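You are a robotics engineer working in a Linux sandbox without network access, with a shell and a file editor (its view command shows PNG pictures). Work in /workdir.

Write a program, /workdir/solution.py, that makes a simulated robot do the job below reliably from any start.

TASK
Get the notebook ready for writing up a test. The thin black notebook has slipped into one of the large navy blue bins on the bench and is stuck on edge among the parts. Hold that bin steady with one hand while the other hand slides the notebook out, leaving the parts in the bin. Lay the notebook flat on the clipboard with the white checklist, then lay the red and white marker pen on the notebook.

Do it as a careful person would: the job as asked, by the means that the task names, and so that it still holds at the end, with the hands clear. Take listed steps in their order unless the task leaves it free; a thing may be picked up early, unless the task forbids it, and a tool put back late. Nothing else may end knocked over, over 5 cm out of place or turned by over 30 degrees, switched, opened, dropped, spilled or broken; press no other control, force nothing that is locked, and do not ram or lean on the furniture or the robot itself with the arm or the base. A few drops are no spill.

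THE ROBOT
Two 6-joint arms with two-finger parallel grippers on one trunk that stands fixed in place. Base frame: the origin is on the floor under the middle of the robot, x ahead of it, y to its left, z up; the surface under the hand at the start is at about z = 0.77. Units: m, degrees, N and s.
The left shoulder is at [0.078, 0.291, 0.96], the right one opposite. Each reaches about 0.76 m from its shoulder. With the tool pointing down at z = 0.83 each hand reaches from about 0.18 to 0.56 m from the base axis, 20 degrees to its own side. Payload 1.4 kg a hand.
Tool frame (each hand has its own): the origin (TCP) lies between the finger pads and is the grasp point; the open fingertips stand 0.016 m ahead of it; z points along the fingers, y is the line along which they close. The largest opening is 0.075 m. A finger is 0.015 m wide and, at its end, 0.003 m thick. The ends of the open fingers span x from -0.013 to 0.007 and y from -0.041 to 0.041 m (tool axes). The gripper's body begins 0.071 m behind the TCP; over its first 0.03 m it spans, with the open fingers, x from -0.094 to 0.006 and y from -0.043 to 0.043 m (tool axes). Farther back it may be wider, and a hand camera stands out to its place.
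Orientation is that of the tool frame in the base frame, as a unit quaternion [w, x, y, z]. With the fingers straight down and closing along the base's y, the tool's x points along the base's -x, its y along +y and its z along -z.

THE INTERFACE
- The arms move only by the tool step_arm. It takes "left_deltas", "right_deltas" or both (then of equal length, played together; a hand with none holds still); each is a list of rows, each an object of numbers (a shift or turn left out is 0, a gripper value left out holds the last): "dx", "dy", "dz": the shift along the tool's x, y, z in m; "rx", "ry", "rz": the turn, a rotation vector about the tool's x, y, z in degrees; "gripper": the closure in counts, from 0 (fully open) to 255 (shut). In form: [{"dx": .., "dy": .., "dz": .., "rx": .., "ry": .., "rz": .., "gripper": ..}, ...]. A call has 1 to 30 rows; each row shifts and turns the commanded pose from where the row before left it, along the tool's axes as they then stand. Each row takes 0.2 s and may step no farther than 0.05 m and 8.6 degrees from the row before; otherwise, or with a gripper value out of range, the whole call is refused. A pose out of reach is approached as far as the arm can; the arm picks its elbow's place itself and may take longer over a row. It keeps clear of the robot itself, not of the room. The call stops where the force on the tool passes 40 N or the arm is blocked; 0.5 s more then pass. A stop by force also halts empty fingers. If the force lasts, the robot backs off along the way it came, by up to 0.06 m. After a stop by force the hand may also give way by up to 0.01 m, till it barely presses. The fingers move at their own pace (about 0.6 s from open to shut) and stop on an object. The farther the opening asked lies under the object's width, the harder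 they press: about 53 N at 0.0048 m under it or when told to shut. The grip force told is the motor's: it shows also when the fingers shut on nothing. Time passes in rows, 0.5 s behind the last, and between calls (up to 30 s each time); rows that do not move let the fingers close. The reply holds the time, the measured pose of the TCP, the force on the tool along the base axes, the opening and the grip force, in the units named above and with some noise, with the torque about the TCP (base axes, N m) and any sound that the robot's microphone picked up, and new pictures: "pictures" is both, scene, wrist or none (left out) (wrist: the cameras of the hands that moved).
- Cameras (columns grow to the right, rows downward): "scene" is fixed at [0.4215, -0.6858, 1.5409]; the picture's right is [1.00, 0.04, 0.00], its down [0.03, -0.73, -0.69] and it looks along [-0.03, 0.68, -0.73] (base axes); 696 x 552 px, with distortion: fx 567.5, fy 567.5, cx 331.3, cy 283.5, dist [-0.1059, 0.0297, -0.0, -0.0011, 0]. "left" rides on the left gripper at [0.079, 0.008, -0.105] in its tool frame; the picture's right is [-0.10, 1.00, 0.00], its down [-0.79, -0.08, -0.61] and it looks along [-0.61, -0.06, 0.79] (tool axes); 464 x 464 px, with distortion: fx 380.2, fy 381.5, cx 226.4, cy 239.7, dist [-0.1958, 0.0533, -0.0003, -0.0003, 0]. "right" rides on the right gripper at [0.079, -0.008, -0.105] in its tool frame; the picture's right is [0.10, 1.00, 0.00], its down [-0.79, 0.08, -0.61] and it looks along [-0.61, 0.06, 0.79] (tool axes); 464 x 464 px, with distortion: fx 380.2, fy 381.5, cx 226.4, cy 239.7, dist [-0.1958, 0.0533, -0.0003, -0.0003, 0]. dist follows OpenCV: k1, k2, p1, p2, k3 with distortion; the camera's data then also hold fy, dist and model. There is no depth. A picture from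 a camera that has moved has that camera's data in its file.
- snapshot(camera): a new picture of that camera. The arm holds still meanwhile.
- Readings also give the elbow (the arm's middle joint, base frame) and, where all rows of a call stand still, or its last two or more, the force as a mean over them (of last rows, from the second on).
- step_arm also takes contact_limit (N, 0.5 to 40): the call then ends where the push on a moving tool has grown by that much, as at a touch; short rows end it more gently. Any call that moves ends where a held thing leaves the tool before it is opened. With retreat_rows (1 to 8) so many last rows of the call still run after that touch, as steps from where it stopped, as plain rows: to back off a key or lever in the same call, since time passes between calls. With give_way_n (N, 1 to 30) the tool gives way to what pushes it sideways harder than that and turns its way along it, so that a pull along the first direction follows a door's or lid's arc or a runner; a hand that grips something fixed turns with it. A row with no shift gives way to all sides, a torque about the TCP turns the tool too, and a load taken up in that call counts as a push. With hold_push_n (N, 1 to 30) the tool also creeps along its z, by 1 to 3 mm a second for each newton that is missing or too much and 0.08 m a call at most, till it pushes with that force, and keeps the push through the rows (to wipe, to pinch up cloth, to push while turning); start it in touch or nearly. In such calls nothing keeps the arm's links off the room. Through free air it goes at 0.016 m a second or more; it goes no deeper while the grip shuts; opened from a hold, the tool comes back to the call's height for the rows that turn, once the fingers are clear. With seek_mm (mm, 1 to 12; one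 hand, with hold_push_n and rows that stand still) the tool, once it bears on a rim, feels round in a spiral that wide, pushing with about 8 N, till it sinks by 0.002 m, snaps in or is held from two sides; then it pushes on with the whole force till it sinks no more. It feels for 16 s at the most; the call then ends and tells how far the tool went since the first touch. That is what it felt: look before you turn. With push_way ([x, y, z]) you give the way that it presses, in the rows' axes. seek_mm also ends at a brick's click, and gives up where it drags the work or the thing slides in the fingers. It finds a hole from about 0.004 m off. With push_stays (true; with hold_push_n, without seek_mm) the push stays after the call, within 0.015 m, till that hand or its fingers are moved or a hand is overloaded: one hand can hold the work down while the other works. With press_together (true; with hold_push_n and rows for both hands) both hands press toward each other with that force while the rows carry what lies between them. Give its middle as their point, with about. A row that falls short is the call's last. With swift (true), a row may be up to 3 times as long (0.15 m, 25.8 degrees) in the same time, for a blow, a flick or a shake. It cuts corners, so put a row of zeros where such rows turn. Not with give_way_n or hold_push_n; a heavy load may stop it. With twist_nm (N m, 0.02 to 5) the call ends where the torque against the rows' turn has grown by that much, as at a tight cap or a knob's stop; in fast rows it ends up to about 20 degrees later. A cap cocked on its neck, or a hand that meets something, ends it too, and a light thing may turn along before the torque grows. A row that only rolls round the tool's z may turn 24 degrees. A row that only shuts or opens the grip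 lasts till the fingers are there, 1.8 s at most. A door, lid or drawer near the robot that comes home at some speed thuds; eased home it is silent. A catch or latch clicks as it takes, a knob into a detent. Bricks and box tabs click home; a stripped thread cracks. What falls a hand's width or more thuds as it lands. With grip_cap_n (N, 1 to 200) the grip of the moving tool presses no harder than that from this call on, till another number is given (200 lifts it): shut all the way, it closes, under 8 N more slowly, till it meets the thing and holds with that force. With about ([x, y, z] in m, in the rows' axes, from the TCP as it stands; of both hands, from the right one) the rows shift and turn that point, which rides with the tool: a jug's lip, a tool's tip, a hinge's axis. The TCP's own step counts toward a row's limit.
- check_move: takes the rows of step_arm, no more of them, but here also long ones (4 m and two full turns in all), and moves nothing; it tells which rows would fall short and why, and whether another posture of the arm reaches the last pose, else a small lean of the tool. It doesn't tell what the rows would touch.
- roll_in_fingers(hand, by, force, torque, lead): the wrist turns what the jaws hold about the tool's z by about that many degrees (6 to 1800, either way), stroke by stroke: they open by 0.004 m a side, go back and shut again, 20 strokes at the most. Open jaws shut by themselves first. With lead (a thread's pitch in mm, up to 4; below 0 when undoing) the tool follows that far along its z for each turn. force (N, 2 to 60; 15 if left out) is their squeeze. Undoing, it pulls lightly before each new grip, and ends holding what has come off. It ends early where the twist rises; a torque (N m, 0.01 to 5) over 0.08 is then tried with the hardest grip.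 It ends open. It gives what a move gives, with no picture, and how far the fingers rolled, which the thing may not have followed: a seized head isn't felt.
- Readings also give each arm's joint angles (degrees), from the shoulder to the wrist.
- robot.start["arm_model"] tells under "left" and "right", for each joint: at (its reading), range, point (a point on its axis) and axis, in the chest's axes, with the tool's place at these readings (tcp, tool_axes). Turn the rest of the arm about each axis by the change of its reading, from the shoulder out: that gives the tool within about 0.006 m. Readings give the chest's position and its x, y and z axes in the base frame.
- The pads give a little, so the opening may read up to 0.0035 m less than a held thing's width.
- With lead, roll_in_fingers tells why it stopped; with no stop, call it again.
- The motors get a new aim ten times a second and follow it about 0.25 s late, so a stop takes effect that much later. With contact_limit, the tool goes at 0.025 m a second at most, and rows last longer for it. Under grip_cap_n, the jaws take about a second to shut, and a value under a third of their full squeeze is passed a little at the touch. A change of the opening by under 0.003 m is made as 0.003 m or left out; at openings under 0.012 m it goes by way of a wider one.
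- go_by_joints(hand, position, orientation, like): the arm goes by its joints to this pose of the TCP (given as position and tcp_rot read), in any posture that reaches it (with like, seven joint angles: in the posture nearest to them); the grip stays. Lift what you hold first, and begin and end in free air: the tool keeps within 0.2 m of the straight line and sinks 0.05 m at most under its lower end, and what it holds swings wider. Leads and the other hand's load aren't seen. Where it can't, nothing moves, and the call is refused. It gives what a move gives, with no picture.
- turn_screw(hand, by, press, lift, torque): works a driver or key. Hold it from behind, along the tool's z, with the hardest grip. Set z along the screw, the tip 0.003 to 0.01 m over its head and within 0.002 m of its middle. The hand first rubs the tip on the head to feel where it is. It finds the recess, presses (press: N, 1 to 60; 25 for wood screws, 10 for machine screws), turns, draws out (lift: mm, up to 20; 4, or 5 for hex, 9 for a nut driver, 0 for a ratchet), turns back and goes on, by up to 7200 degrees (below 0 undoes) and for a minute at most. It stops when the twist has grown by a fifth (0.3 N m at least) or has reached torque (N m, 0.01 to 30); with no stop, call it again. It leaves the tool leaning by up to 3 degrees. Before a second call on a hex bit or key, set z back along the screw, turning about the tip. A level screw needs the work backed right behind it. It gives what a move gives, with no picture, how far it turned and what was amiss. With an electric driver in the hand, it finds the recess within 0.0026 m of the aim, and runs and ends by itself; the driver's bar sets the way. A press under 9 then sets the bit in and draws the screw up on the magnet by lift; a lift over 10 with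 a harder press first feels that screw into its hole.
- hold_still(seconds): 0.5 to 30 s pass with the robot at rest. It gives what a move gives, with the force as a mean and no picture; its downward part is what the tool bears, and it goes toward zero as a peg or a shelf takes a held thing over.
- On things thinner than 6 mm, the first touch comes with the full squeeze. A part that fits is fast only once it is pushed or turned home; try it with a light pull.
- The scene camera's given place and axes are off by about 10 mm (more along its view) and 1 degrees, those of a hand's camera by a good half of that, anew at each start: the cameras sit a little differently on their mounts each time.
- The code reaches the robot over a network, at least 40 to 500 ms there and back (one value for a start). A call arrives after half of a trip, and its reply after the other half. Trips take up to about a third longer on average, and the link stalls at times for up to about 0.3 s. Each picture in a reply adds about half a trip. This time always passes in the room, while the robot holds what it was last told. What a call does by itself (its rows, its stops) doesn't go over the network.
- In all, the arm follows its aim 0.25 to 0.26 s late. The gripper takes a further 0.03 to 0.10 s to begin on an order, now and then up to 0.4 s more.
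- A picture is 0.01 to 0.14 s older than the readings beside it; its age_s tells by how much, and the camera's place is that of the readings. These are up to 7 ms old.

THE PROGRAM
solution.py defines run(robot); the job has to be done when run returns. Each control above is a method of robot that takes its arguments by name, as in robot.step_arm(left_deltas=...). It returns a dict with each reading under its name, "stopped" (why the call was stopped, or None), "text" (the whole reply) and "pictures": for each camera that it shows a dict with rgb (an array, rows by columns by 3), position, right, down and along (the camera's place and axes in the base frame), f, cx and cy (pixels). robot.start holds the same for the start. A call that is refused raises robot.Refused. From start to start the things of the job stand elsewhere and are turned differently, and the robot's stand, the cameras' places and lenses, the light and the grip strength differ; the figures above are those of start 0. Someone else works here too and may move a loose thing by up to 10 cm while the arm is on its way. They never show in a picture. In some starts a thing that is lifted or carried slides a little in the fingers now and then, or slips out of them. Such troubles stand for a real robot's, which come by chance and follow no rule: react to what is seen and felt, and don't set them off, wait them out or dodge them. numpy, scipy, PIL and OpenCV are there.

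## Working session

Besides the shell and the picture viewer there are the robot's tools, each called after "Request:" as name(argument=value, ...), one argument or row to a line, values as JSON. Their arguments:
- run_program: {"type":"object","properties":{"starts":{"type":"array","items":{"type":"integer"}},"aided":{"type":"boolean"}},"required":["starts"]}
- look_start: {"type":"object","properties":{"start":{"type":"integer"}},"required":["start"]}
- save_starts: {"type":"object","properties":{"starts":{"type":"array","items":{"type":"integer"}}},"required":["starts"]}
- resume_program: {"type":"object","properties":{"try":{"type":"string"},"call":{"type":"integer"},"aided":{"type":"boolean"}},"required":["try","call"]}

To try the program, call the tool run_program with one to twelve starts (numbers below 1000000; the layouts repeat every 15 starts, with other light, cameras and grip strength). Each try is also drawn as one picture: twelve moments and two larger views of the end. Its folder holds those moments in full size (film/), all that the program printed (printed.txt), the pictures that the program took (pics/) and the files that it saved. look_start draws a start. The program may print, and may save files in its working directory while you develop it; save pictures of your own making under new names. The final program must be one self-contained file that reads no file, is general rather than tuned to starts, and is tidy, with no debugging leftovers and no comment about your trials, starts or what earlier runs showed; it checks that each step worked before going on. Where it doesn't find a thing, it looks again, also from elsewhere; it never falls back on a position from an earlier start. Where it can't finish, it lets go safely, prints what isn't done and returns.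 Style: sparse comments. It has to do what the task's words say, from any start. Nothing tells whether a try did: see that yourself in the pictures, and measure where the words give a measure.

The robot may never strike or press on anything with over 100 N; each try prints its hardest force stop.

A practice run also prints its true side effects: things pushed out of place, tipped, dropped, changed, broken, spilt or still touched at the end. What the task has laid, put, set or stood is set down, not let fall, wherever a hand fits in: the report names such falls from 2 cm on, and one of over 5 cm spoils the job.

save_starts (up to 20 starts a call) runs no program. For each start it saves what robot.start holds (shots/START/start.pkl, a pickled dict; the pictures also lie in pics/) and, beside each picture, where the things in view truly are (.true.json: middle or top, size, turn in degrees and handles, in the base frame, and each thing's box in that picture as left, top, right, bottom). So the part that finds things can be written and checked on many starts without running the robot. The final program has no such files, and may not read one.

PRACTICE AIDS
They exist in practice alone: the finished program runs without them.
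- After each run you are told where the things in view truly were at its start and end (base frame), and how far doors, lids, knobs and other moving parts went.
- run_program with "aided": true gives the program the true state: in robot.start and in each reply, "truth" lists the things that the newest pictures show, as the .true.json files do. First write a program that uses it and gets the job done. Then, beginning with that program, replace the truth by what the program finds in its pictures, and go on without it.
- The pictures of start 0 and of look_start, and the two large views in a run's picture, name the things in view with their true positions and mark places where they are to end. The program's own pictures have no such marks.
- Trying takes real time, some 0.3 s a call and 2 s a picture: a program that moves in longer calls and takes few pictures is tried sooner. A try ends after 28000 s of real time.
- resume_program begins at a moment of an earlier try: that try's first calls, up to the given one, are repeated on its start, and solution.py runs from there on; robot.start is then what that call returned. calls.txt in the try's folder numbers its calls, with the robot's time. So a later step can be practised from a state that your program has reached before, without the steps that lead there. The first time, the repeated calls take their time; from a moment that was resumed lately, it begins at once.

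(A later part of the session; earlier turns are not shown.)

```bash
cd /workdir && ls -la . src dev runs && cat src/a_base.py
```

```text
.:
total 44
drwxr-xr-x  9 agent agent 4096 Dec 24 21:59 .
drwxr-xr-x 22 root  root  4096 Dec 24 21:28 ..
drwxr-xr-x  2 agent agent 4096 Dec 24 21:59 dev
drwxr-xr-x  2 agent agent 4096 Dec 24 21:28 pics
drwxr-xr-x  8 agent agent 4096 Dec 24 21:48 runs
drwxr-xr-x 17 agent agent 4096 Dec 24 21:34 shots
-rw-r--r--  1 agent agent 5336 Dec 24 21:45 solution.py
drwxr-xr-x  2 agent agent 4096 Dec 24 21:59 src
drwxr-xr-x  3 agent agent 4096 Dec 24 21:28 start0
drwxr-xr-x  2 agent agent 4096 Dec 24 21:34 v

dev:
total 244
drwxr-xr-x 2 agent agent   4096 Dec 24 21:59 .
drwxr-xr-x 9 agent agent   4096 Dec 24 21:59 ..
-rw-r--r-- 1 agent agent    256 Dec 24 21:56 Tb.npy
-rw-r--r-- 1 agent agent 136577 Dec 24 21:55 cal.pkl
-rw-r--r-- 1 agent agent     96 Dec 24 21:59 core.py
-rw-r--r-- 1 agent agent    809 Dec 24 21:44 dbg.py
-rw-r--r-- 1 agent agent   1173 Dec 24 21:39 e1.py
-rw-r--r-- 1 agent agent   1866 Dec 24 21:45 e2.py
-rw-r--r-- 1 agent agent   1900 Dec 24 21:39 explore_head.py
-rw-r--r-- 1 agent agent   1763 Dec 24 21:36 kin.py
-rw-r--r-- 1 agent agent    880 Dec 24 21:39 sheet.py
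-rw-r--r-- 1 agent agent    920 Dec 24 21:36 t1.py
-rw-r--r-- 1 agent agent    938 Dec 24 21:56 t10.py
-rw-r--r-- 1 agent agent   2601 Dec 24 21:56 t11.py
-rw-r--r-- 1 agent agent    824 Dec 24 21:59 t12.py
-rw-r--r-- 1 agent agent   1466 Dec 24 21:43 t2.py
-rw-r--r-- 1 agent agent    962 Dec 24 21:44 t3.py
-rw-r--r-- 1 agent agent    987 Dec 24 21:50 t4.py
-rw-r--r-- 1 agent agent   1969 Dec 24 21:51 t5.py
-rw-r--r-- 1 agent agent   1648 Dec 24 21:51 t6.py
-rw-r--r-- 1 agent agent   2484 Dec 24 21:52 t7.py
-rw-r--r-- 1 agent agent   1267 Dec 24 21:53 t8.py
-rw-r--r-- 1 agent agent   2123 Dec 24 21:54 t9.py
-rw-r--r-- 1 agent agent  12742 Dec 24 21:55 vis.py
-rw-r--r-- 1 agent agent    601 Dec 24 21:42 zoom.py

runs:
total 32
drwxr-xr-x 8 agent agent 4096 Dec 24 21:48 .
drwxr-xr-x 9 agent agent 4096 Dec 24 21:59 ..
drwxr-xr-x 4 agent agent 4096 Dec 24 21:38 002_start4
drwxr-xr-x 4 agent agent 4096 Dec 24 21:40 003_start4
drwxr-xr-x 4 agent agent 4096 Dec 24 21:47 004_start1
drwxr-xr-x 4 agent agent 4096 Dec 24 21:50 005_start12
drwxr-xr-x 4 agent agent 4096 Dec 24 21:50 005_start6
drwxr-xr-x 4 agent agent 4096 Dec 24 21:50 005_start9

src:
total 40
drwxr-xr-x 2 agent agent  4096 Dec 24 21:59 .
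drwxr-xr-x 9 agent agent  4096 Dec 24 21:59 ..
-rw-r--r-- 1 agent agent 17256 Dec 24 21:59 a_base.py
-rw-r--r-- 1 agent agent 10758 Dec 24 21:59 b_find.py
"""Slides the notebook out of its bin while the other hand holds the bin, lays it on the clipboard and the marker on it.

The bins serve as landmarks: each picture is fitted to their edges, which tells where the camera, and so the hand, truly is.
"""
import copy
import itertools

import cv2
import numpy as np
from scipy.spatial import cKDTree
from scipy.spatial.transform import Rotation

TABLE = 0.77
PAPER = TABLE + 0.0035
BIN_L, BIN_W, BIN_H, BIN_LIP, BIN_SLOPE, BIN_WALL = 0.2, 0.115, 0.1, 0.044, 0.038, 0.003
PART_H = 0.079
BOOK = np.array([0.098, 0.148, 0.011])
MARKER_L, MARKER_R = 0.135, 0.009
OPEN, TIP = 0.075, 0.016
UP = np.array([0.0, 0.0, 1.0])
DEG = np.pi / 180
NONE, NAVY, WHITE, BLACK, UNKNOWN = range(5)


class Trouble(Exception):
    """A step did not work."""


# ---------------------------------------------------------------- geometry

def unit(v):
    v = np.asarray(v, float)
    return v / np.linalg.norm(v, axis=-1, keepdims=True)


def turn(v):
    return Rotation.from_rotvec(v).as_matrix()


def rotvec(R):
    return Rotation.from_matrix(R).as_rotvec()


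def pose(p=(0, 0, 0), R=np.eye(3)):
    T = np.eye(4)
    T[:3, :3], T[:3, 3] = R, p
    return T


def inv(T):
    return pose(-T[:3, :3].T @ T[:3, 3], T[:3, :3].T)


def apply(T, P):
    return np.asarray(P, float) @ T[:3, :3].T + T[:3, 3]


def shifted(T, d):
    return pose(T[:3, 3] + d, T[:3, :3])


def nudge(T, d):
    """T shifted by d[:3] and turned about its own origin by d[3:], both in base axes."""
    return pose(T[:3, 3] + d[:3], turn(d[3:]) @ T[:3, :3])


def offset(T, T0):
    return np.r_[T[:3, 3] - T0[:3, 3], rotvec(T[:3, :3] @ T0[:3, :3].T)]


def lever(r):
    """Maps a nudge at one point to the same nudge at a point r away."""
    return np.block([[np.eye(3), np.cross(np.eye(3), -r)], [np.zeros((3, 3)), np.eye(3)]])


def spread(shift, angle):
    return np.diag(np.r_[np.broadcast_to(shift, 3), np.broadcast_to(angle, 3) * DEG] ** 2)


def direction(heading, pitch=0.0):
    return np.array([np.cos(heading) * np.cos(pitch), np.sin(heading) * np.cos(pitch), -np.sin(pitch)])


def heading_of(v):
    return np.arctan2(v[1], v[0])


def tool_pose(p, z, y):
    z = unit(z)
    y = unit(y - (y @ z) * z)
    return pose(p, np.c_[np.cross(y, z), y, z])


def backed(T, distance):
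    return T @ pose((0, 0, -distance))


def flat_pose(x, y, heading, z):
    return pose((x, y, z), turn(heading * UP))


def grid(*axes):
    return np.stack(np.meshgrid(*axes, indexing='ij'), -1).reshape(-1, len(axes))


def box_points(lo, hi, spacing):
    return grid(*[np.linspace(a, b, int(np.ceil((b - a) / spacing)) + 1) for a, b in zip(lo, hi)])


def maximise(score, seeds, sigma, rounds=6, n=500, keep=12):
    """Random search that narrows in on the best seeds."""
    rng = np.random.default_rng(0)
    for k in range(rounds + 1):
        values = np.concatenate([score(seeds[i:i + 1000]) for i in range(0, len(seeds), 1000)])
        order = np.argsort(-values)[:keep]
        best, value = seeds[order], values[order[0]]
        seeds = np.vstack([best, best[rng.integers(len(best), size=n)] + 0.62 ** k * sigma * rng.normal(size=(n, len(sigma)))])
    return best[0], value


# ---------------------------------------------------------------- shapes

class Shape:
    """Flat convex faces, each with a colour, and points along their edges."""

    def __init__(self, faces, spacing):
        self.faces, seen, points, tangents = [], set(), [], []
        for corners, colour in faces:
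            f = np.array(corners, float)
            sides = np.roll(f, -1, 0) - f
            normal = np.cross(sides[0], sides[1])
            inward = np.cross(normal, sides)
            self.faces.append((f[0], normal, inward, (f * inward).sum(1), colour))
            for a, side in zip(f, sides):
                key, n = tuple(np.round(2 * a + side, 5)), int(np.linalg.norm(side) / spacing)
                if colour != UNKNOWN and key not in seen:
                    seen.add(key)
                    points += [a + side * (i + 0.5) / n for i in range(n)]
                    tangents += [unit(side)] * n
        self.points, self.tangents = np.array(points), np.array(tangents)


def box_faces(lo, hi, colour):
    return [([np.roll([end[k], (lo, hi)[i][(k + 1) % 3], (lo, hi)[j][(k + 2) % 3]], k)
              for i, j in ((0, 0), (1, 0), (1, 1), (0, 1))], colour) for k in range(3) for end in (lo, hi)]


def bin_shape():
    """Origin under the middle of the bin, x from its low front to its back."""
    l, w, t, foot = BIN_L / 2, BIN_W / 2, BIN_WALL, 0.003
    side = [(-l, foot), (l, foot), (l, BIN_H), (BIN_SLOPE - l, BIN_H), (-l, BIN_LIP)]
    faces = [([(x, y, z) for x, z in side], NAVY) for y in (-w, t - w, w - t, w)]
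    faces += [([(a[0], y, a[1]), (b[0], y, b[1]), (b[0], y + t, b[1]), (a[0], y + t, a[1])], NAVY)
              for y in (-w, w - t) for a, b in (side[2:4], side[3:5])]
    faces += box_faces((-l, -w, foot), (t - l, w, BIN_LIP), NAVY) + box_faces((l - t, -w, foot), (l, w, BIN_H), NAVY)
    faces.append(([(-l, -w, 0.004), (l, -w, 0.004), (l, w, 0.004), (-l, w, 0.004)], UNKNOWN))
    faces.append(([(-l - 5e-4, y, z) for y, z in ((-0.029, 0.008), (0.029, 0.008), (0.029, 0.035), (-0.029, 0.035))], WHITE))
    return Shape(faces, 0.006)


def book_shape():
    x, y, z = BOOK / 2
    pages = z - 0.0008
    return Shape(box_faces((-x, -y, pages), (x, y, z), BLACK) + box_faces((-x, -y, -z), (x, y, -pages), BLACK)
                 + box_faces((-x, -y, -pages), (x, y, pages), WHITE)[:4], 0.006)


BIN_SHAPE, BOOK_SHAPE = bin_shape(), book_shape()
BOOK_POINTS = box_points(-BOOK / 2, BOOK / 2, 0.015)
# A finger's outline as the hand camera sees it, y counted from its pad.
FINGER = np.array([[-0.0533, 0, -0.05], [-0.016, 0, 0.006], [-0.004, 0, TIP], [0.0037, 0.002, TIP],
                   [0.006, 0.006, -0.0165], [0.006, 0.018, -0.045]])


def hand_parts(width):
    """Points that fill the two fingers, the body, the wrist and the camera, in the tool frame."""
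    sections = zip((TIP, 0.006, -0.005, -0.0165, -0.03, -0.045, -0.06), (0.002, 0.003, 0.0045, 0.006, 0.012, 0.018, 0.022))
    finger = np.vstack([box_points((min(-0.004, 0.85 * z - 0.02 * (z < TIP)), 0, z), (0.006, thick, z), 0.008)
                        for z, thick in sections]) + [0, width / 2, 0]
    return [finger, finger * [1, -1, 1], box_points((-0.094, -0.05, -0.1), (0.006, 0.05, -0.068), 0.02),
            box_points((-0.08, -0.033, -0.22), (-0.012, 0.033, -0.1), 0.025),
            box_points((-0.012, -0.014, -0.14), (0.112, 0.014, -0.108), 0.02)]


class Thing:
    """A shape at pose T; cov is how far it may be from there."""

    def __init__(self, shape, T, cov):
        self.shape, self.T, self.cov = shape, T, cov


def cast(things, origin, rays):
    """Depth and colour of what each ray meets first."""
    depth, colour = np.full(len(rays), 9.0), np.full(len(rays), NONE)
    for thing in things:
        o, d = apply(inv(thing.T), origin), rays @ thing.T[:3, :3]
        for corner, normal, inward, bounds, c in thing.shape.faces:
            t = (corner - o) @ normal / (d @ normal + 1e-15)
            hit = ((o + d * t[:, None]) @ inward.T >= bounds).all(1) & (t > 0) & (t < depth)
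            depth[hit], colour[hit] = t[hit], c
    return depth, colour


def bin_clearance(T, P, contents=True):
    """Rough distance of points from a bin's walls and from the space that its parts may fill."""
    x, y, z = np.moveaxis(apply(inv(T), P), -1, 0)
    rise = unit([BIN_H - BIN_LIP, BIN_SLOPE])
    outside = np.maximum(np.abs(x) - BIN_L / 2, np.abs(y) - BIN_W / 2)
    hull = np.max([outside, z - BIN_H, rise[1] * (z - BIN_LIP) - rise[0] * (x + BIN_L / 2)], 0)
    walls = np.maximum(hull, -outside - BIN_WALL)
    return np.minimum(walls, np.maximum(outside + 0.015, z - PART_H)) if contents else walls


def book_clearance(T, P):
    return (np.abs(apply(inv(T), P)) - BOOK / 2).max(-1)


# ---------------------------------------------------------------- pictures

def sample(image, uv):
    shape = uv.shape[:-1]
    flat = np.clip(uv.reshape(-1, 2), -5, 5000).astype(np.float32)
    flat = np.vstack([flat, np.zeros((1024 - len(flat) % 1024, 2), np.float32)]).reshape(-1, 1024, 2)
    out = cv2.remap(image, flat, None, cv2.INTER_LINEAR)
    return out.reshape(-1, *image.shape[2:])[:int(np.prod(shape))].reshape(*shape, *image.shape[2:])


class View:
    """A picture with its camera's pose T, the doubt about it, and the pixels that the robot leaves free."""

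    def __init__(self, pic):
        self.T = pose(pic['position'], turn(rotvec(np.c_[pic['right'], pic['down'], pic['along']])))
        self.cov = spread(0.012, 1.2)
        self.f = np.array([pic['f'], pic.get('fy', pic['f'])])
        self.c = np.array([pic['cx'], pic['cy']])
        self.dist = np.array(pic.get('dist', np.zeros(5)), float)
        self.rgb = cv2.GaussianBlur(pic['rgb'].astype(np.float32), (0, 0), 0.7)
        r, g, b = cv2.split(self.rgb)
        self.navy = np.clip((b - g - 0.7 * np.abs(g - r)) / (b + 15) / 0.3, 0, 1)
        self.red = np.clip((r - np.maximum(g, b) - np.abs(g - b)) / (r + 15) / 0.5, 0, 1)
        self.light = np.log(np.minimum(r, g) + 25)
        self.free = np.zeros(r.shape, np.float32)
        self.free[3:-3, 3:-3] = 1

    def pixel(self, Q):
        z = np.maximum(Q[..., 2], 1e-3)
        x, y = np.clip(Q[..., 0] / z, -1.2, 1.2), np.clip(Q[..., 1] / z, -1.2, 1.2)
        k1, k2, p1, p2, k3 = self.dist
        r2 = x * x + y * y
        k = 1 + r2 * (k1 + r2 * (k2 + r2 * k3))
        return self.c + self.f * np.stack([x * k + 2 * p1 * x * y + p2 * (r2 + 2 * x * x),
                                           y * k + 2 * p2 * x * y + p1 * (r2 + 2 * y * y)], -1)

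    def project(self, P):
        return self.pixel(apply(inv(self.T), P))

    def rays(self, uv):
        uv = np.asarray(uv, float)
        q = np.concatenate([(uv - self.c) / self.f, np.ones_like(uv[..., :1])], -1)
        for _ in range(12):
            q[..., :2] += (uv - self.pixel(q)) / self.f
        return unit(q) @ self.T[:3, :3].T

    def on_level(self, uv, z):
        d = self.rays(uv)
        return self.T[:3, 3] + d * (z - self.T[2, 3]) / np.minimum(d[..., 2:], -1e-3)

    def sees(self, P):
        return sample(self.free, self.project(P)) > 0.99

    def block(self, P, margin):
        Q = apply(inv(self.T), P)
        Q = Q[(Q[:, 2] > 0.02) & (np.abs(Q[:, :2]).max(1) < 1.2 * Q[:, 2])]
        if len(Q):
            hull = cv2.convexHull(self.pixel(Q).astype(np.int32))
            cv2.fillConvexPoly(self.free, hull, 0)
            cv2.polylines(self.free, [hull], True, 0, 2 * margin)

    def normals(self, P, tangents):
        return unit(self.project(P + 1e-3 * tangents) - self.project(P) + 1e-9)[:, ::-1] * [1, -1]

    def slopes(self, P, normals):
        """Pixels along the normals for each metre that the points move."""
        uv = self.project(P)
        return np.stack([((self.project(P + 1e-5 * e) - uv) * normals).sum(1) / 1e-5 for e in np.eye(3)], 1)

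    def match(self, P, normals, by_navy, reach):
        """How far along each normal the picture's edge lies, and whether there is one."""
        steps = np.arange(-reach - 1.5, reach + 1.6, 0.5)
        at = self.project(P)[:, None] + steps[:, None] * normals[:, None]
        profile = np.where(by_navy[:, None], sample(self.navy, at), sample(self.light, at))
        free = sample(self.free, at) > 0.99
        rise = (profile[:, 4:] - profile[:, :-4]) * (free[:, 4:] & free[:, :-4])
        steps, i = steps[2:-2], np.arange(len(P))
        k = (np.minimum(rise, 0.5 + 0.1 * rise) * np.exp(-0.5 * (steps / reach) ** 2)).argmax(1)
        for _ in range(4):
            k = np.clip(k, 1, len(steps) - 2)
            a, b, c = rise[i, k - 1], rise[i, k], rise[i, k + 1]
            peak, k = steps[k], k + np.argmax([a, b, c], 0) - 1
        return peak + np.clip(0.25 * (a - c) / (a - 2 * b + c - 1e-9), -0.5, 0.5), (b > 0.15) & (b >= a) & (b >= c)


def visible_edges(view, things):
    """Edge points that part two colours: owner, point, pixel normal toward navy or light, and which of the two."""
    owner = np.concatenate([np.full(len(t.shape.points), i) for i, t in enumerate(things)])
    P = np.vstack([apply(t.T, t.shape.points) for t in things])
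    D = np.vstack([t.shape.tangents @ t.T[:3, :3].T for t in things])
    keep = view.sees(P) & (np.linalg.norm(np.cross(unit(P - view.T[:3, 3]), D), axis=1) > 0.3)
    owner, P, normals = owner[keep], P[keep], view.normals(P[keep], D[keep])
    uv = view.project(P)
    depth, colour = cast(things, view.T[:3, 3], view.rays(np.vstack([uv + 0.2 * normals, uv - 0.2 * normals])))
    a, b = colour.reshape(2, -1)
    by_navy = (a == NAVY) | (b == NAVY)
    keep = (a != b) & (a != UNKNOWN) & (b != UNKNOWN) & (by_navy | (a == BLACK) | (b == BLACK))
    keep &= np.abs(depth.reshape(2, -1).min(0) - np.linalg.norm(P - view.T[:3, 3], axis=1)) < 0.004
    normals = normals * np.where(np.where(by_navy, a == NAVY, b == BLACK), 1, -1)[:, None]
    return owner[keep], P[keep], normals[keep], by_navy[keep]


def robust_step(J, miss, found, reach, info, pull):
    d = np.zeros(J.shape[1])
    for _ in range(5):
        w = found / (1 + ((miss - J @ d) / (0.3 * reach)) ** 2) / 2.0 ** 2
        H = J.T @ (J * w[:, None]) + info
        d = np.linalg.solve(H, J.T @ (w * miss) - info @ pull)
    return d, H


def adjust(views, things, reaches=(8, 6, 4, 3, 2, 2), priors=None):
    """Fits cameras and things together to the pictures' edges; gives the cameras' remaining doubt."""
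    nodes = views + things
    priors = priors or [n.T for n in nodes]
    info = np.zeros((6 * len(nodes), 6 * len(nodes)))
    for i, n in enumerate(nodes):
        info[6 * i:6 * i + 6, 6 * i:6 * i + 6] = np.linalg.inv(n.cov)
    centres = lambda owner: np.array([t.T[:3, 3] for t in things])[owner]
    for reach in reaches:
        rows = []
        for i, view in enumerate(views):
            owner, P, normals, by_navy = visible_edges(view, things)
            slope = view.slopes(P, normals)
            J = np.zeros((len(P), len(nodes), 6))
            J[:, i] = -np.hstack([slope, np.cross(P - view.T[:3, 3], slope)])
            J[np.arange(len(P)), len(views) + owner] = np.hstack([slope, np.cross(P - centres(owner), slope)])
            rows.append((J.reshape(len(P), len(info)), *view.match(P, normals, by_navy, reach)))
        pull = np.concatenate([offset(n.T, T0) for n, T0 in zip(nodes, priors)])
        d, H = robust_step(*map(np.concatenate, zip(*rows)), reach, info, pull)
        for n, step in zip(nodes, d.reshape(-1, 6)):
            n.T = nudge(n.T, step)
    cov = np.linalg.inv(H)
    return [cov[6 * i:6 * i + 6, 6 * i:6 * i + 6] for i in range(len(views))]


def agreement(view, things, only=None):
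    """The share of the expected edge points that the picture shows, and their number."""
    owner, P, normals, by_navy = visible_edges(view, things)
    miss, found = view.match(P, normals, by_navy, 3)
    good = (found & (np.abs(miss) < 2))[slice(None) if only is None else owner == things.index(only)]
    return good.sum() / max(len(good), 1), len(good)


def align(view, things):
    """Moves the camera, within its doubt, until the things' edges roughly fall on the picture's."""
    _, P, normals, by_navy = visible_edges(view, things)
    pick = np.linspace(0, len(P) - 1, min(len(P), 250)).astype(int)
    weight = np.hstack([normals * by_navy[:, None], normals * ~by_navy[:, None]])[pick]
    fields = []
    for image in (view.navy, view.light):
        g = np.dstack(np.gradient(cv2.GaussianBlur(image, (0, 0), 1.5))[::-1])
        fields.append(cv2.GaussianBlur(g / (np.linalg.norm(g, axis=2, keepdims=True) + 0.03) * view.free[..., None], (0, 0), 2.5))
    fields, root = np.dstack(fields).astype(np.float32), np.linalg.cholesky(view.cov)

    def score(x):
        d = x @ root.T
        Q = (P[pick] - view.T[:3, 3] - d[:, None, :3]) @ (turn(d[:, 3:]) @ view.T[:3, :3])
        return (sample(fields, view.pixel(Q)) * weight).sum(2).mean(1) - 0.002 * (x ** 2).sum(1)

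    seeds = np.vstack([np.zeros(6), 1.3 * np.random.default_rng(0).normal(size=(3000, 6))])
    view.T = nudge(view.T, root @ maximise(score, seeds, np.full(6, 0.6))[0])


def fit_mount(view, mount, brightest):
    """The camera's place on the hand, from the outline of the open fingers; None if they do not stand out."""
    outline = [((a + (b - a) * (i + 0.5) / n + [0, OPEN / 2, 0]) * [1, side, 1], unit(b - a) * [side, 1, side])
               for a, b, n in zip(FINGER, FINGER[1:], (14, 6, 3, 10, 10)) for side in (1, -1) for i in range(n)]
    P, D = map(np.array, zip(*outline))
    view = copy.copy(view)
    view.T, view.light, view.free = mount, brightest / 100, np.ones_like(brightest)
    for reach in (45, 30, 20, 12, 6, 4, 2):
        normals = view.normals(P, D)
        slope = view.slopes(P, normals)
        miss, found = view.match(P, normals, np.zeros(len(P), bool), reach)
        J = -np.hstack([slope, np.cross(P - view.T[:3, 3], slope)])
        view.T = nudge(view.T, robust_step(J, miss, found, reach, np.linalg.inv(spread(0.005, 0.4)), offset(view.T, mount))[0])
    return view.T if np.mean(found & (np.abs(miss) < 1.5)) > 0.55 else None
```

```bash
cd /workdir && cat src/b_find.py && cat dev/core.py && cat dev/kin.py
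```

```text
# ---------------------------------------------------------------- finding things

class Plan:
    """The bench seen from straight above, at height z."""
    CORNER, CELL, SIZE = np.array([0.1, -0.6]), 0.0015, (800, 560)

    def __init__(self, view, z):
        cells = np.dstack(np.meshgrid(*map(np.arange, self.SIZE[::-1])))
        self.view, self.uv = view, view.project(np.dstack([self.place(cells), np.full(self.SIZE, z)]))
        self.free = (self.of(view.free) > 0.99).astype(np.float32)

    def of(self, image):
        return sample(image, self.uv)

    def place(self, cells):
        return self.CORNER + self.CELL * np.asarray(cells)

    def under(self, image, poses, points):
        """Values of the image under the points of a pattern, for each of many poses (x, y, heading)."""
        z = (poses[:, 0] + 1j * poses[:, 1])[:, None] + np.exp(1j * poses[:, 2:3]) * (points[:, 0] + 1j * points[:, 1])
        return sample(image, (np.dstack([z.real, z.imag]) - self.CORNER) / self.CELL)

    def seeds(self, mask, anchor, n):
        """Random poses that put the pattern's anchor point on the mask."""
        rng = np.random.default_rng(0)
        cells = np.argwhere(mask)[:, ::-1]
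        heading = rng.uniform(-np.pi, np.pi, n)
        arm = np.exp(1j * heading) * complex(*anchor)
        return np.c_[self.place(cells[rng.integers(len(cells), size=n)]) - np.c_[arm.real, arm.imag], heading]


def disc(size):
    return cv2.getStructuringElement(cv2.MORPH_ELLIPSE, (size, size))


def find_row(view):
    """Middle, direction away from the robot, and length of the row of navy bins."""
    plan = Plan(view, TABLE + 0.06)
    mask = cv2.morphologyEx((plan.of(view.navy) * plan.free > 0.9).astype(np.uint8), cv2.MORPH_OPEN, disc(5))
    n, labels, stats, _ = cv2.connectedComponentsWithStats(cv2.morphologyEx(mask, cv2.MORPH_CLOSE, disc(25)))
    if n < 2 or stats[1:, 4].max() * plan.CELL ** 2 < 0.01:
        return None
    points = plan.place(np.argwhere(labels == 1 + stats[1:, 4].argmax())[:, ::-1])
    middle, size, angle = cv2.minAreaRect(points.astype(np.float32))
    away = direction(angle * DEG + (np.pi / 2 if size[0] > size[1] else 0))
    return np.r_[middle, TABLE], away * np.sign(away[:2] @ middle), max(size)


def find_bins(view):
    """Poses of the navy bins whose white front label is wholly in view."""
    n, labels, stats, _ = cv2.connectedComponentsWithStats((view.navy < 0.4).astype(np.uint8), connectivity=4)
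    found = []
    for k in np.flatnonzero((stats[:, 4] > 120) & (stats[:, 4] < 15000)):
        mask = (labels == k).astype(np.uint8)
        ring = cv2.dilate(mask, disc(5)) > mask
        contour = max(cv2.findContours(mask, cv2.RETR_EXTERNAL, cv2.CHAIN_APPROX_NONE)[0], key=len)
        if view.free[ring].min() < 1 or cv2.contourArea(contour) < 0.85 * cv2.contourArea(cv2.convexHull(contour)):
            continue
        outline = view.on_level(contour[:, 0], TABLE + 0.0215)
        middle, size, angle = cv2.minAreaRect(outline[:, :2].astype(np.float32))
        away = direction(angle * DEG + (np.pi / 2 if size[0] > size[1] else 0))
        away *= np.sign(away[:2] @ (middle - view.T[:2, 3]))
        if 0.045 < max(size) < 0.085 and min(size) < 0.05 and np.median(view.light[mask > 0] - np.median(view.light[ring])) > 0.2:
            found.append(flat_pose(*(middle + away[:2] * BIN_L / 2), heading_of(away), TABLE))
    return found


def book_evidence(view, R, centre, hidden):
    """How well white page edges and a dark cover fit the picture, for many poses of the notebook."""
    def look(local):
        P = centre[:, None] + local @ np.swapaxes(R, 1, 2)
        uv = view.project(P)
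        seen = (sample(view.free, uv) > 0.99) & (np.linalg.norm(P - view.T[:3, 3], axis=2) < sample(hidden, uv / 4) + 0.01)
        return sample(view.light, uv), sample(view.navy, uv), seen

    eye = np.einsum('nij,ni->nj', R, view.T[:3, 3] - centre)
    total = np.zeros(len(R))
    for axis, side in itertools.product((0, 1), (1, -1)):
        line = np.zeros((round(BOOK[1 - axis] / 0.009), 3))
        line[:, axis], line[:, 1 - axis] = side * BOOK[axis] / 2, np.linspace(-0.47, 0.47, len(line)) * BOOK[1 - axis]
        (light, navy, seen), (above, *_), (below, *_) = (look(line + [0, 0, z]) for z in (0, 0.0075, -0.0075))
        ridge = np.clip(light - above, -0.3, 0.6) + np.clip(light - below, -0.3, 0.6) - 0.4 - 1.5 * navy
        total += (ridge * seen).sum(1) * np.clip(4 * (side * eye[:, axis] - BOOK[axis] / 2) / np.linalg.norm(eye, axis=1), 0, 1)
    light, navy, seen = look(box_points(-BOOK * [0.44, 0.46, 0], BOOK * [0.44, 0.46, 0], 0.022))
    dark = np.clip((np.percentile(view.light, 90) - light - 0.5) / 0.3, -1, 1)
    return total + ((0.25 * dark - navy) * seen).sum(1) * np.abs(unit(eye)[:, 2])


def find_book_in(box, views, bins):
    """The likeliest pose of a notebook that stands on this bin's floor, and the evidence for it."""
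    hidden = []
    for view in views:
        h, w = view.free.shape
        depth, colour = cast(bins, view.T[:3, 3], view.rays(4 * grid(np.arange(h // 4), np.arange(w // 4))[:, ::-1]))
        hidden.append(depth.reshape(h // 4, w // 4).astype(np.float32))
    corners = grid(*np.c_[-BOOK, BOOK] / 2)

    def place(x):
        R = turn(x[:, 2:3] * UP) @ turn(x[:, 3:4] * [0, 1, 0]) @ turn(x[:, 4:5] * [1, 0, 0]) @ turn(-np.pi / 2 * UP)
        reach = corners @ np.swapaxes(R, 1, 2)
        centre = np.c_[x[:, :2], x[:, 5] + 0.004 - reach[..., 2].min(1)]
        return R, centre, centre[:, None] + reach

    def poking(x):
        P = place(x)[2]
        return np.maximum(np.abs(P[..., :2]) - [BIN_L / 2, BIN_W / 2], 0).sum(2).clip(0, np.maximum(
            np.where(P[..., 0] < -BIN_L / 2, BIN_LIP, BIN_H) - P[..., 2], 0)).max(1) + np.abs(x[:, 5] - 0.008).clip(0.008) - 0.008

    def score(x):
        R, centre, _ = place(x)
        return sum(book_evidence(v, box.T[:3, :3] @ R, apply(box.T, centre), h) for v, h in zip(views, hidden)) - 1000 * poking(x)

    seeds = np.random.default_rng(0).uniform([-0.06, -0.05, -0.25, -1.2, -1.57, 0], [0.04, 0.05, 0.25, 1.2, 1.57, 0.012], (30000, 6))
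    x, value = maximise(score, seeds[poking(seeds) < 0.004][:5000], np.array([0.012, 0.006, 0.08, 0.12, 0.12, 0.004]), 7, 700, 20)
    R, centre, _ = place(x[None])
    return box.T @ pose(centre[0], R[0]), value / len(views)


def find_flat_book(view):
    """Pose of a black notebook that lies on something light, or None."""
    plan = Plan(view, PAPER + BOOK[2])
    light, white = plan.of(view.light), np.percentile(view.light, 90)
    dark = np.clip((white - light - 0.7) / 0.25, -1, 1)
    plain = 1 - np.maximum(plan.of(view.navy), plan.of(view.red))
    maps = np.dstack([np.minimum(dark, 2 * plain - 1) * (1 - plan.of(view.red)), dark * plain, np.ones_like(dark)]) * plan.free[..., None]
    half = BOOK[:2] / 2
    inside = box_points(0.005 - half, half - 0.005, 0.008)
    inside = inside[(np.abs(inside) > half - 0.016).any(1)]
    around = box_points(-0.008 - half, half + 0.008, 0.007)
    around = around[(np.abs(around) > half + 0.002).any(1)]
    core = cv2.erode((maps[..., 0] > 0.5).astype(np.uint8), disc(15))
    if not core.any():
        return None
    maps = cv2.GaussianBlur(maps.astype(np.float32), (0, 0), 1.5)
    score = lambda x: np.minimum(plan.under(maps, x, inside)[..., 0].mean(1), 1) - plan.under(maps, x, around)[..., 1].mean(1)
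    x, value = maximise(score, plan.seeds(core, (0, 0), 8000), np.array([0.012, 0.012, 0.2]))
    return flat_pose(*x, PAPER + BOOK[2] / 2) if value > 1.05 else None


def find_clipboard(view):
    """Pose of the clipboard (y toward its clip) from the checklist's print and the clip, or None."""
    plan = Plan(view, PAPER)
    light, white = plan.of(view.light), np.percentile(view.light, 90)
    ground = cv2.morphologyEx(light, cv2.MORPH_CLOSE, disc(7))
    paper = cv2.erode(((ground > white - 0.55) * plan.free * (plan.of(view.red) < 0.5)).astype(np.uint8), disc(5))
    ink = np.clip((ground - light - 0.03) / 0.08, 0, 1) * paper
    solid = np.clip((white - light - 0.3) / 0.3, 0, 1) * plan.free * (1 - np.maximum(plan.of(view.navy), plan.of(view.red)))
    rows = 0.074 - 0.01555 * np.arange(14)
    text = np.vstack([grid([-0.085, -0.079, -0.067, -0.06, -0.053, -0.046, -0.039], rows), box_points((-0.084, 0.099), (0.002, 0.105), 0.006)])
    gaps = np.vstack([grid([-0.082, -0.067, -0.056, -0.045], np.r_[rows + 0.0078, rows[-1] - 0.0078, rows[-1] - 0.016]),
                      grid([-0.094, 0.015, 0.04, 0.07], rows), grid(np.arange(-0.08, 0.01, 0.012), [0.089])])
    clip = box_points((-0.042, 0.125), (0.042, 0.145), 0.01)
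    if ink.sum() < 150:
        return None

    def scorer(blur):
        maps = cv2.GaussianBlur(np.dstack([ink, solid]).astype(np.float32), (0, 0), blur)
        return lambda x: (plan.under(maps, x, text) @ [1, -0.2]).mean(1) - (plan.under(maps, x, gaps) @ [0.8, 0.3]).mean(1) \
            + 0.12 * plan.under(maps, x, clip)[..., 1].mean(1)

    rough = maximise(scorer(2.5), plan.seeds(ink > 0.5, (-0.055, 0), 8000), np.array([0.012, 0.012, 0.12]))[0]
    shifts = np.arange(-6, 7)[:, None] * 0.01555 / 2 * np.r_[-np.sin(rough[2]), np.cos(rough[2]), 0]
    seeds = (rough + shifts[:, None] + np.random.default_rng(0).normal(size=(1, 150, 3)) * [0.003, 0.003, 0.04]).reshape(-1, 3)
    x, value = maximise(scorer(0.8), seeds, np.array([0.002, 0.002, 0.02]), 4)
    return (flat_pose(*x, PAPER) if value > 0.25 else None), value


def find_marker(view, z):
    """Pose of the marker (x toward its cap) if its axis lies at height z, or None."""
    plan = Plan(view, z)
    red = plan.of(view.red) * plan.free
    pale = np.clip((plan.of(view.light) - np.percentile(view.light, 90) + 0.9) / 0.3, 0, 1) * plan.free
    end = MARKER_L / 2
    cap, tail = box_points((end - 0.044, -0.005), (end - 0.003, 0.005), 0.004), box_points((0.002 - end, -0.004), (0.008 - end, 0.004), 0.003)
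    barrel = box_points((0.018 - end, -0.003), (end - 0.056, 0.003), 0.006)
    around = box_points((-end - 0.008, -0.016), (end + 0.008, 0.016), 0.004)
    around = around[(np.abs(around) > [end + 0.003, 0.013]).any(1)]
    if (red > 0.7).sum() < 60:
        return None
    maps = cv2.GaussianBlur(np.dstack([red, pale]).astype(np.float32), (0, 0), 1.5)

    def marks(x):
        return [plan.under(maps, x, cap)[..., 0].mean(1), plan.under(maps, x, tail)[..., 0].mean(1),
                (plan.under(maps, x, barrel) @ [-1, 1]).mean(1), -plan.under(maps, x, around)[..., 0].mean(1)]

    x, _ = maximise(lambda x: np.dot([1.5, 1, 0.7, 3], marks(x)), plan.seeds(red > 0.7, (end - 0.024, 0), 6000), np.array([0.005, 0.005, 0.08]))
    return flat_pose(*x, z) if (np.ravel(marks(x[None])) > [0.6, 0.35, 0.45, -0.25]).all() else None


import glob
exec(''.join(open(f).read() for f in sorted(glob.glob('/workdir/src/[a-y]_*.py'))))
import numpy as np, pickle
from scipy.spatial.transform import Rotation as Rot
from scipy.optimize import least_squares
def unit(v): v=np.asarray(v,float); return v/np.linalg.norm(v)
class Arm:
    def __init__(s,start,hand):
        m=start['arm_model'][hand]; k=[0,1,3,4,5,6]
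        A=np.array(start['chest axes']).T; c=np.array(start['chest position'])
        s.at=np.radians(np.array(m['at'])[k]); s.rng=np.radians(np.array(m['range'])[k])
        s.pt=np.array(m['point'])[k]@A.T+c; s.ax=np.array([unit(a) for a in np.array(m['axis'])[k]@A.T])
        s.p0=A@m['tcp']+c; s.R0=Rot.from_matrix(A@np.array(m['tool_axes']).T).as_matrix()
    def fk(s,q,full=False):
        R=np.eye(3); t=np.zeros(3); P=[];Ax=[]
        for i in range(6):
            P.append(R@s.pt[i]+t); Ax.append(R@s.ax[i])
            r=Rot.from_rotvec(s.ax[i]*(q[i]-s.at[i])).as_matrix()
            t=t+R@(s.pt[i]-r@s.pt[i]); R=R@r
        if full: return R@s.p0+t,R@s.R0,np.array(P),np.array(Ax)
        return R@s.p0+t,R@s.R0
    def ik(s,p,R,q0=None):
        q=s.at.copy() if q0 is None else np.array(q0)
        for it in range(80):
            pp,RR,P,Ax=s.fk(q,True)
            e=np.r_[p-pp,0.2*Rot.from_matrix(R@RR.T).as_rotvec()]
            if np.linalg.norm(e)<1e-4: break
            J=np.vstack([np.cross(Ax,pp-P).T,0.2*Ax.T])
            d=J.T@np.linalg.solve(J@J.T+1e-4*np.eye(6),e)
            q=np.clip(q+d*min(1,0.3/np.abs(d).max()),s.rng[:,0],s.rng[:,1])
        return q,np.linalg.norm(e)
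def frame(z,y):
    z=unit(z); y=unit(y-np.dot(y,z)*z); return np.c_[np.cross(y,z),y,z]
def hp(h,p):
    h,p=np.radians([h,p]); return np.array([np.cos(h)*np.cos(p),np.sin(h)*np.cos(p),-np.sin(p)])
def start(s): return pickle.load(open(f'/workdir/shots/{s}/start.pkl','rb'))
```

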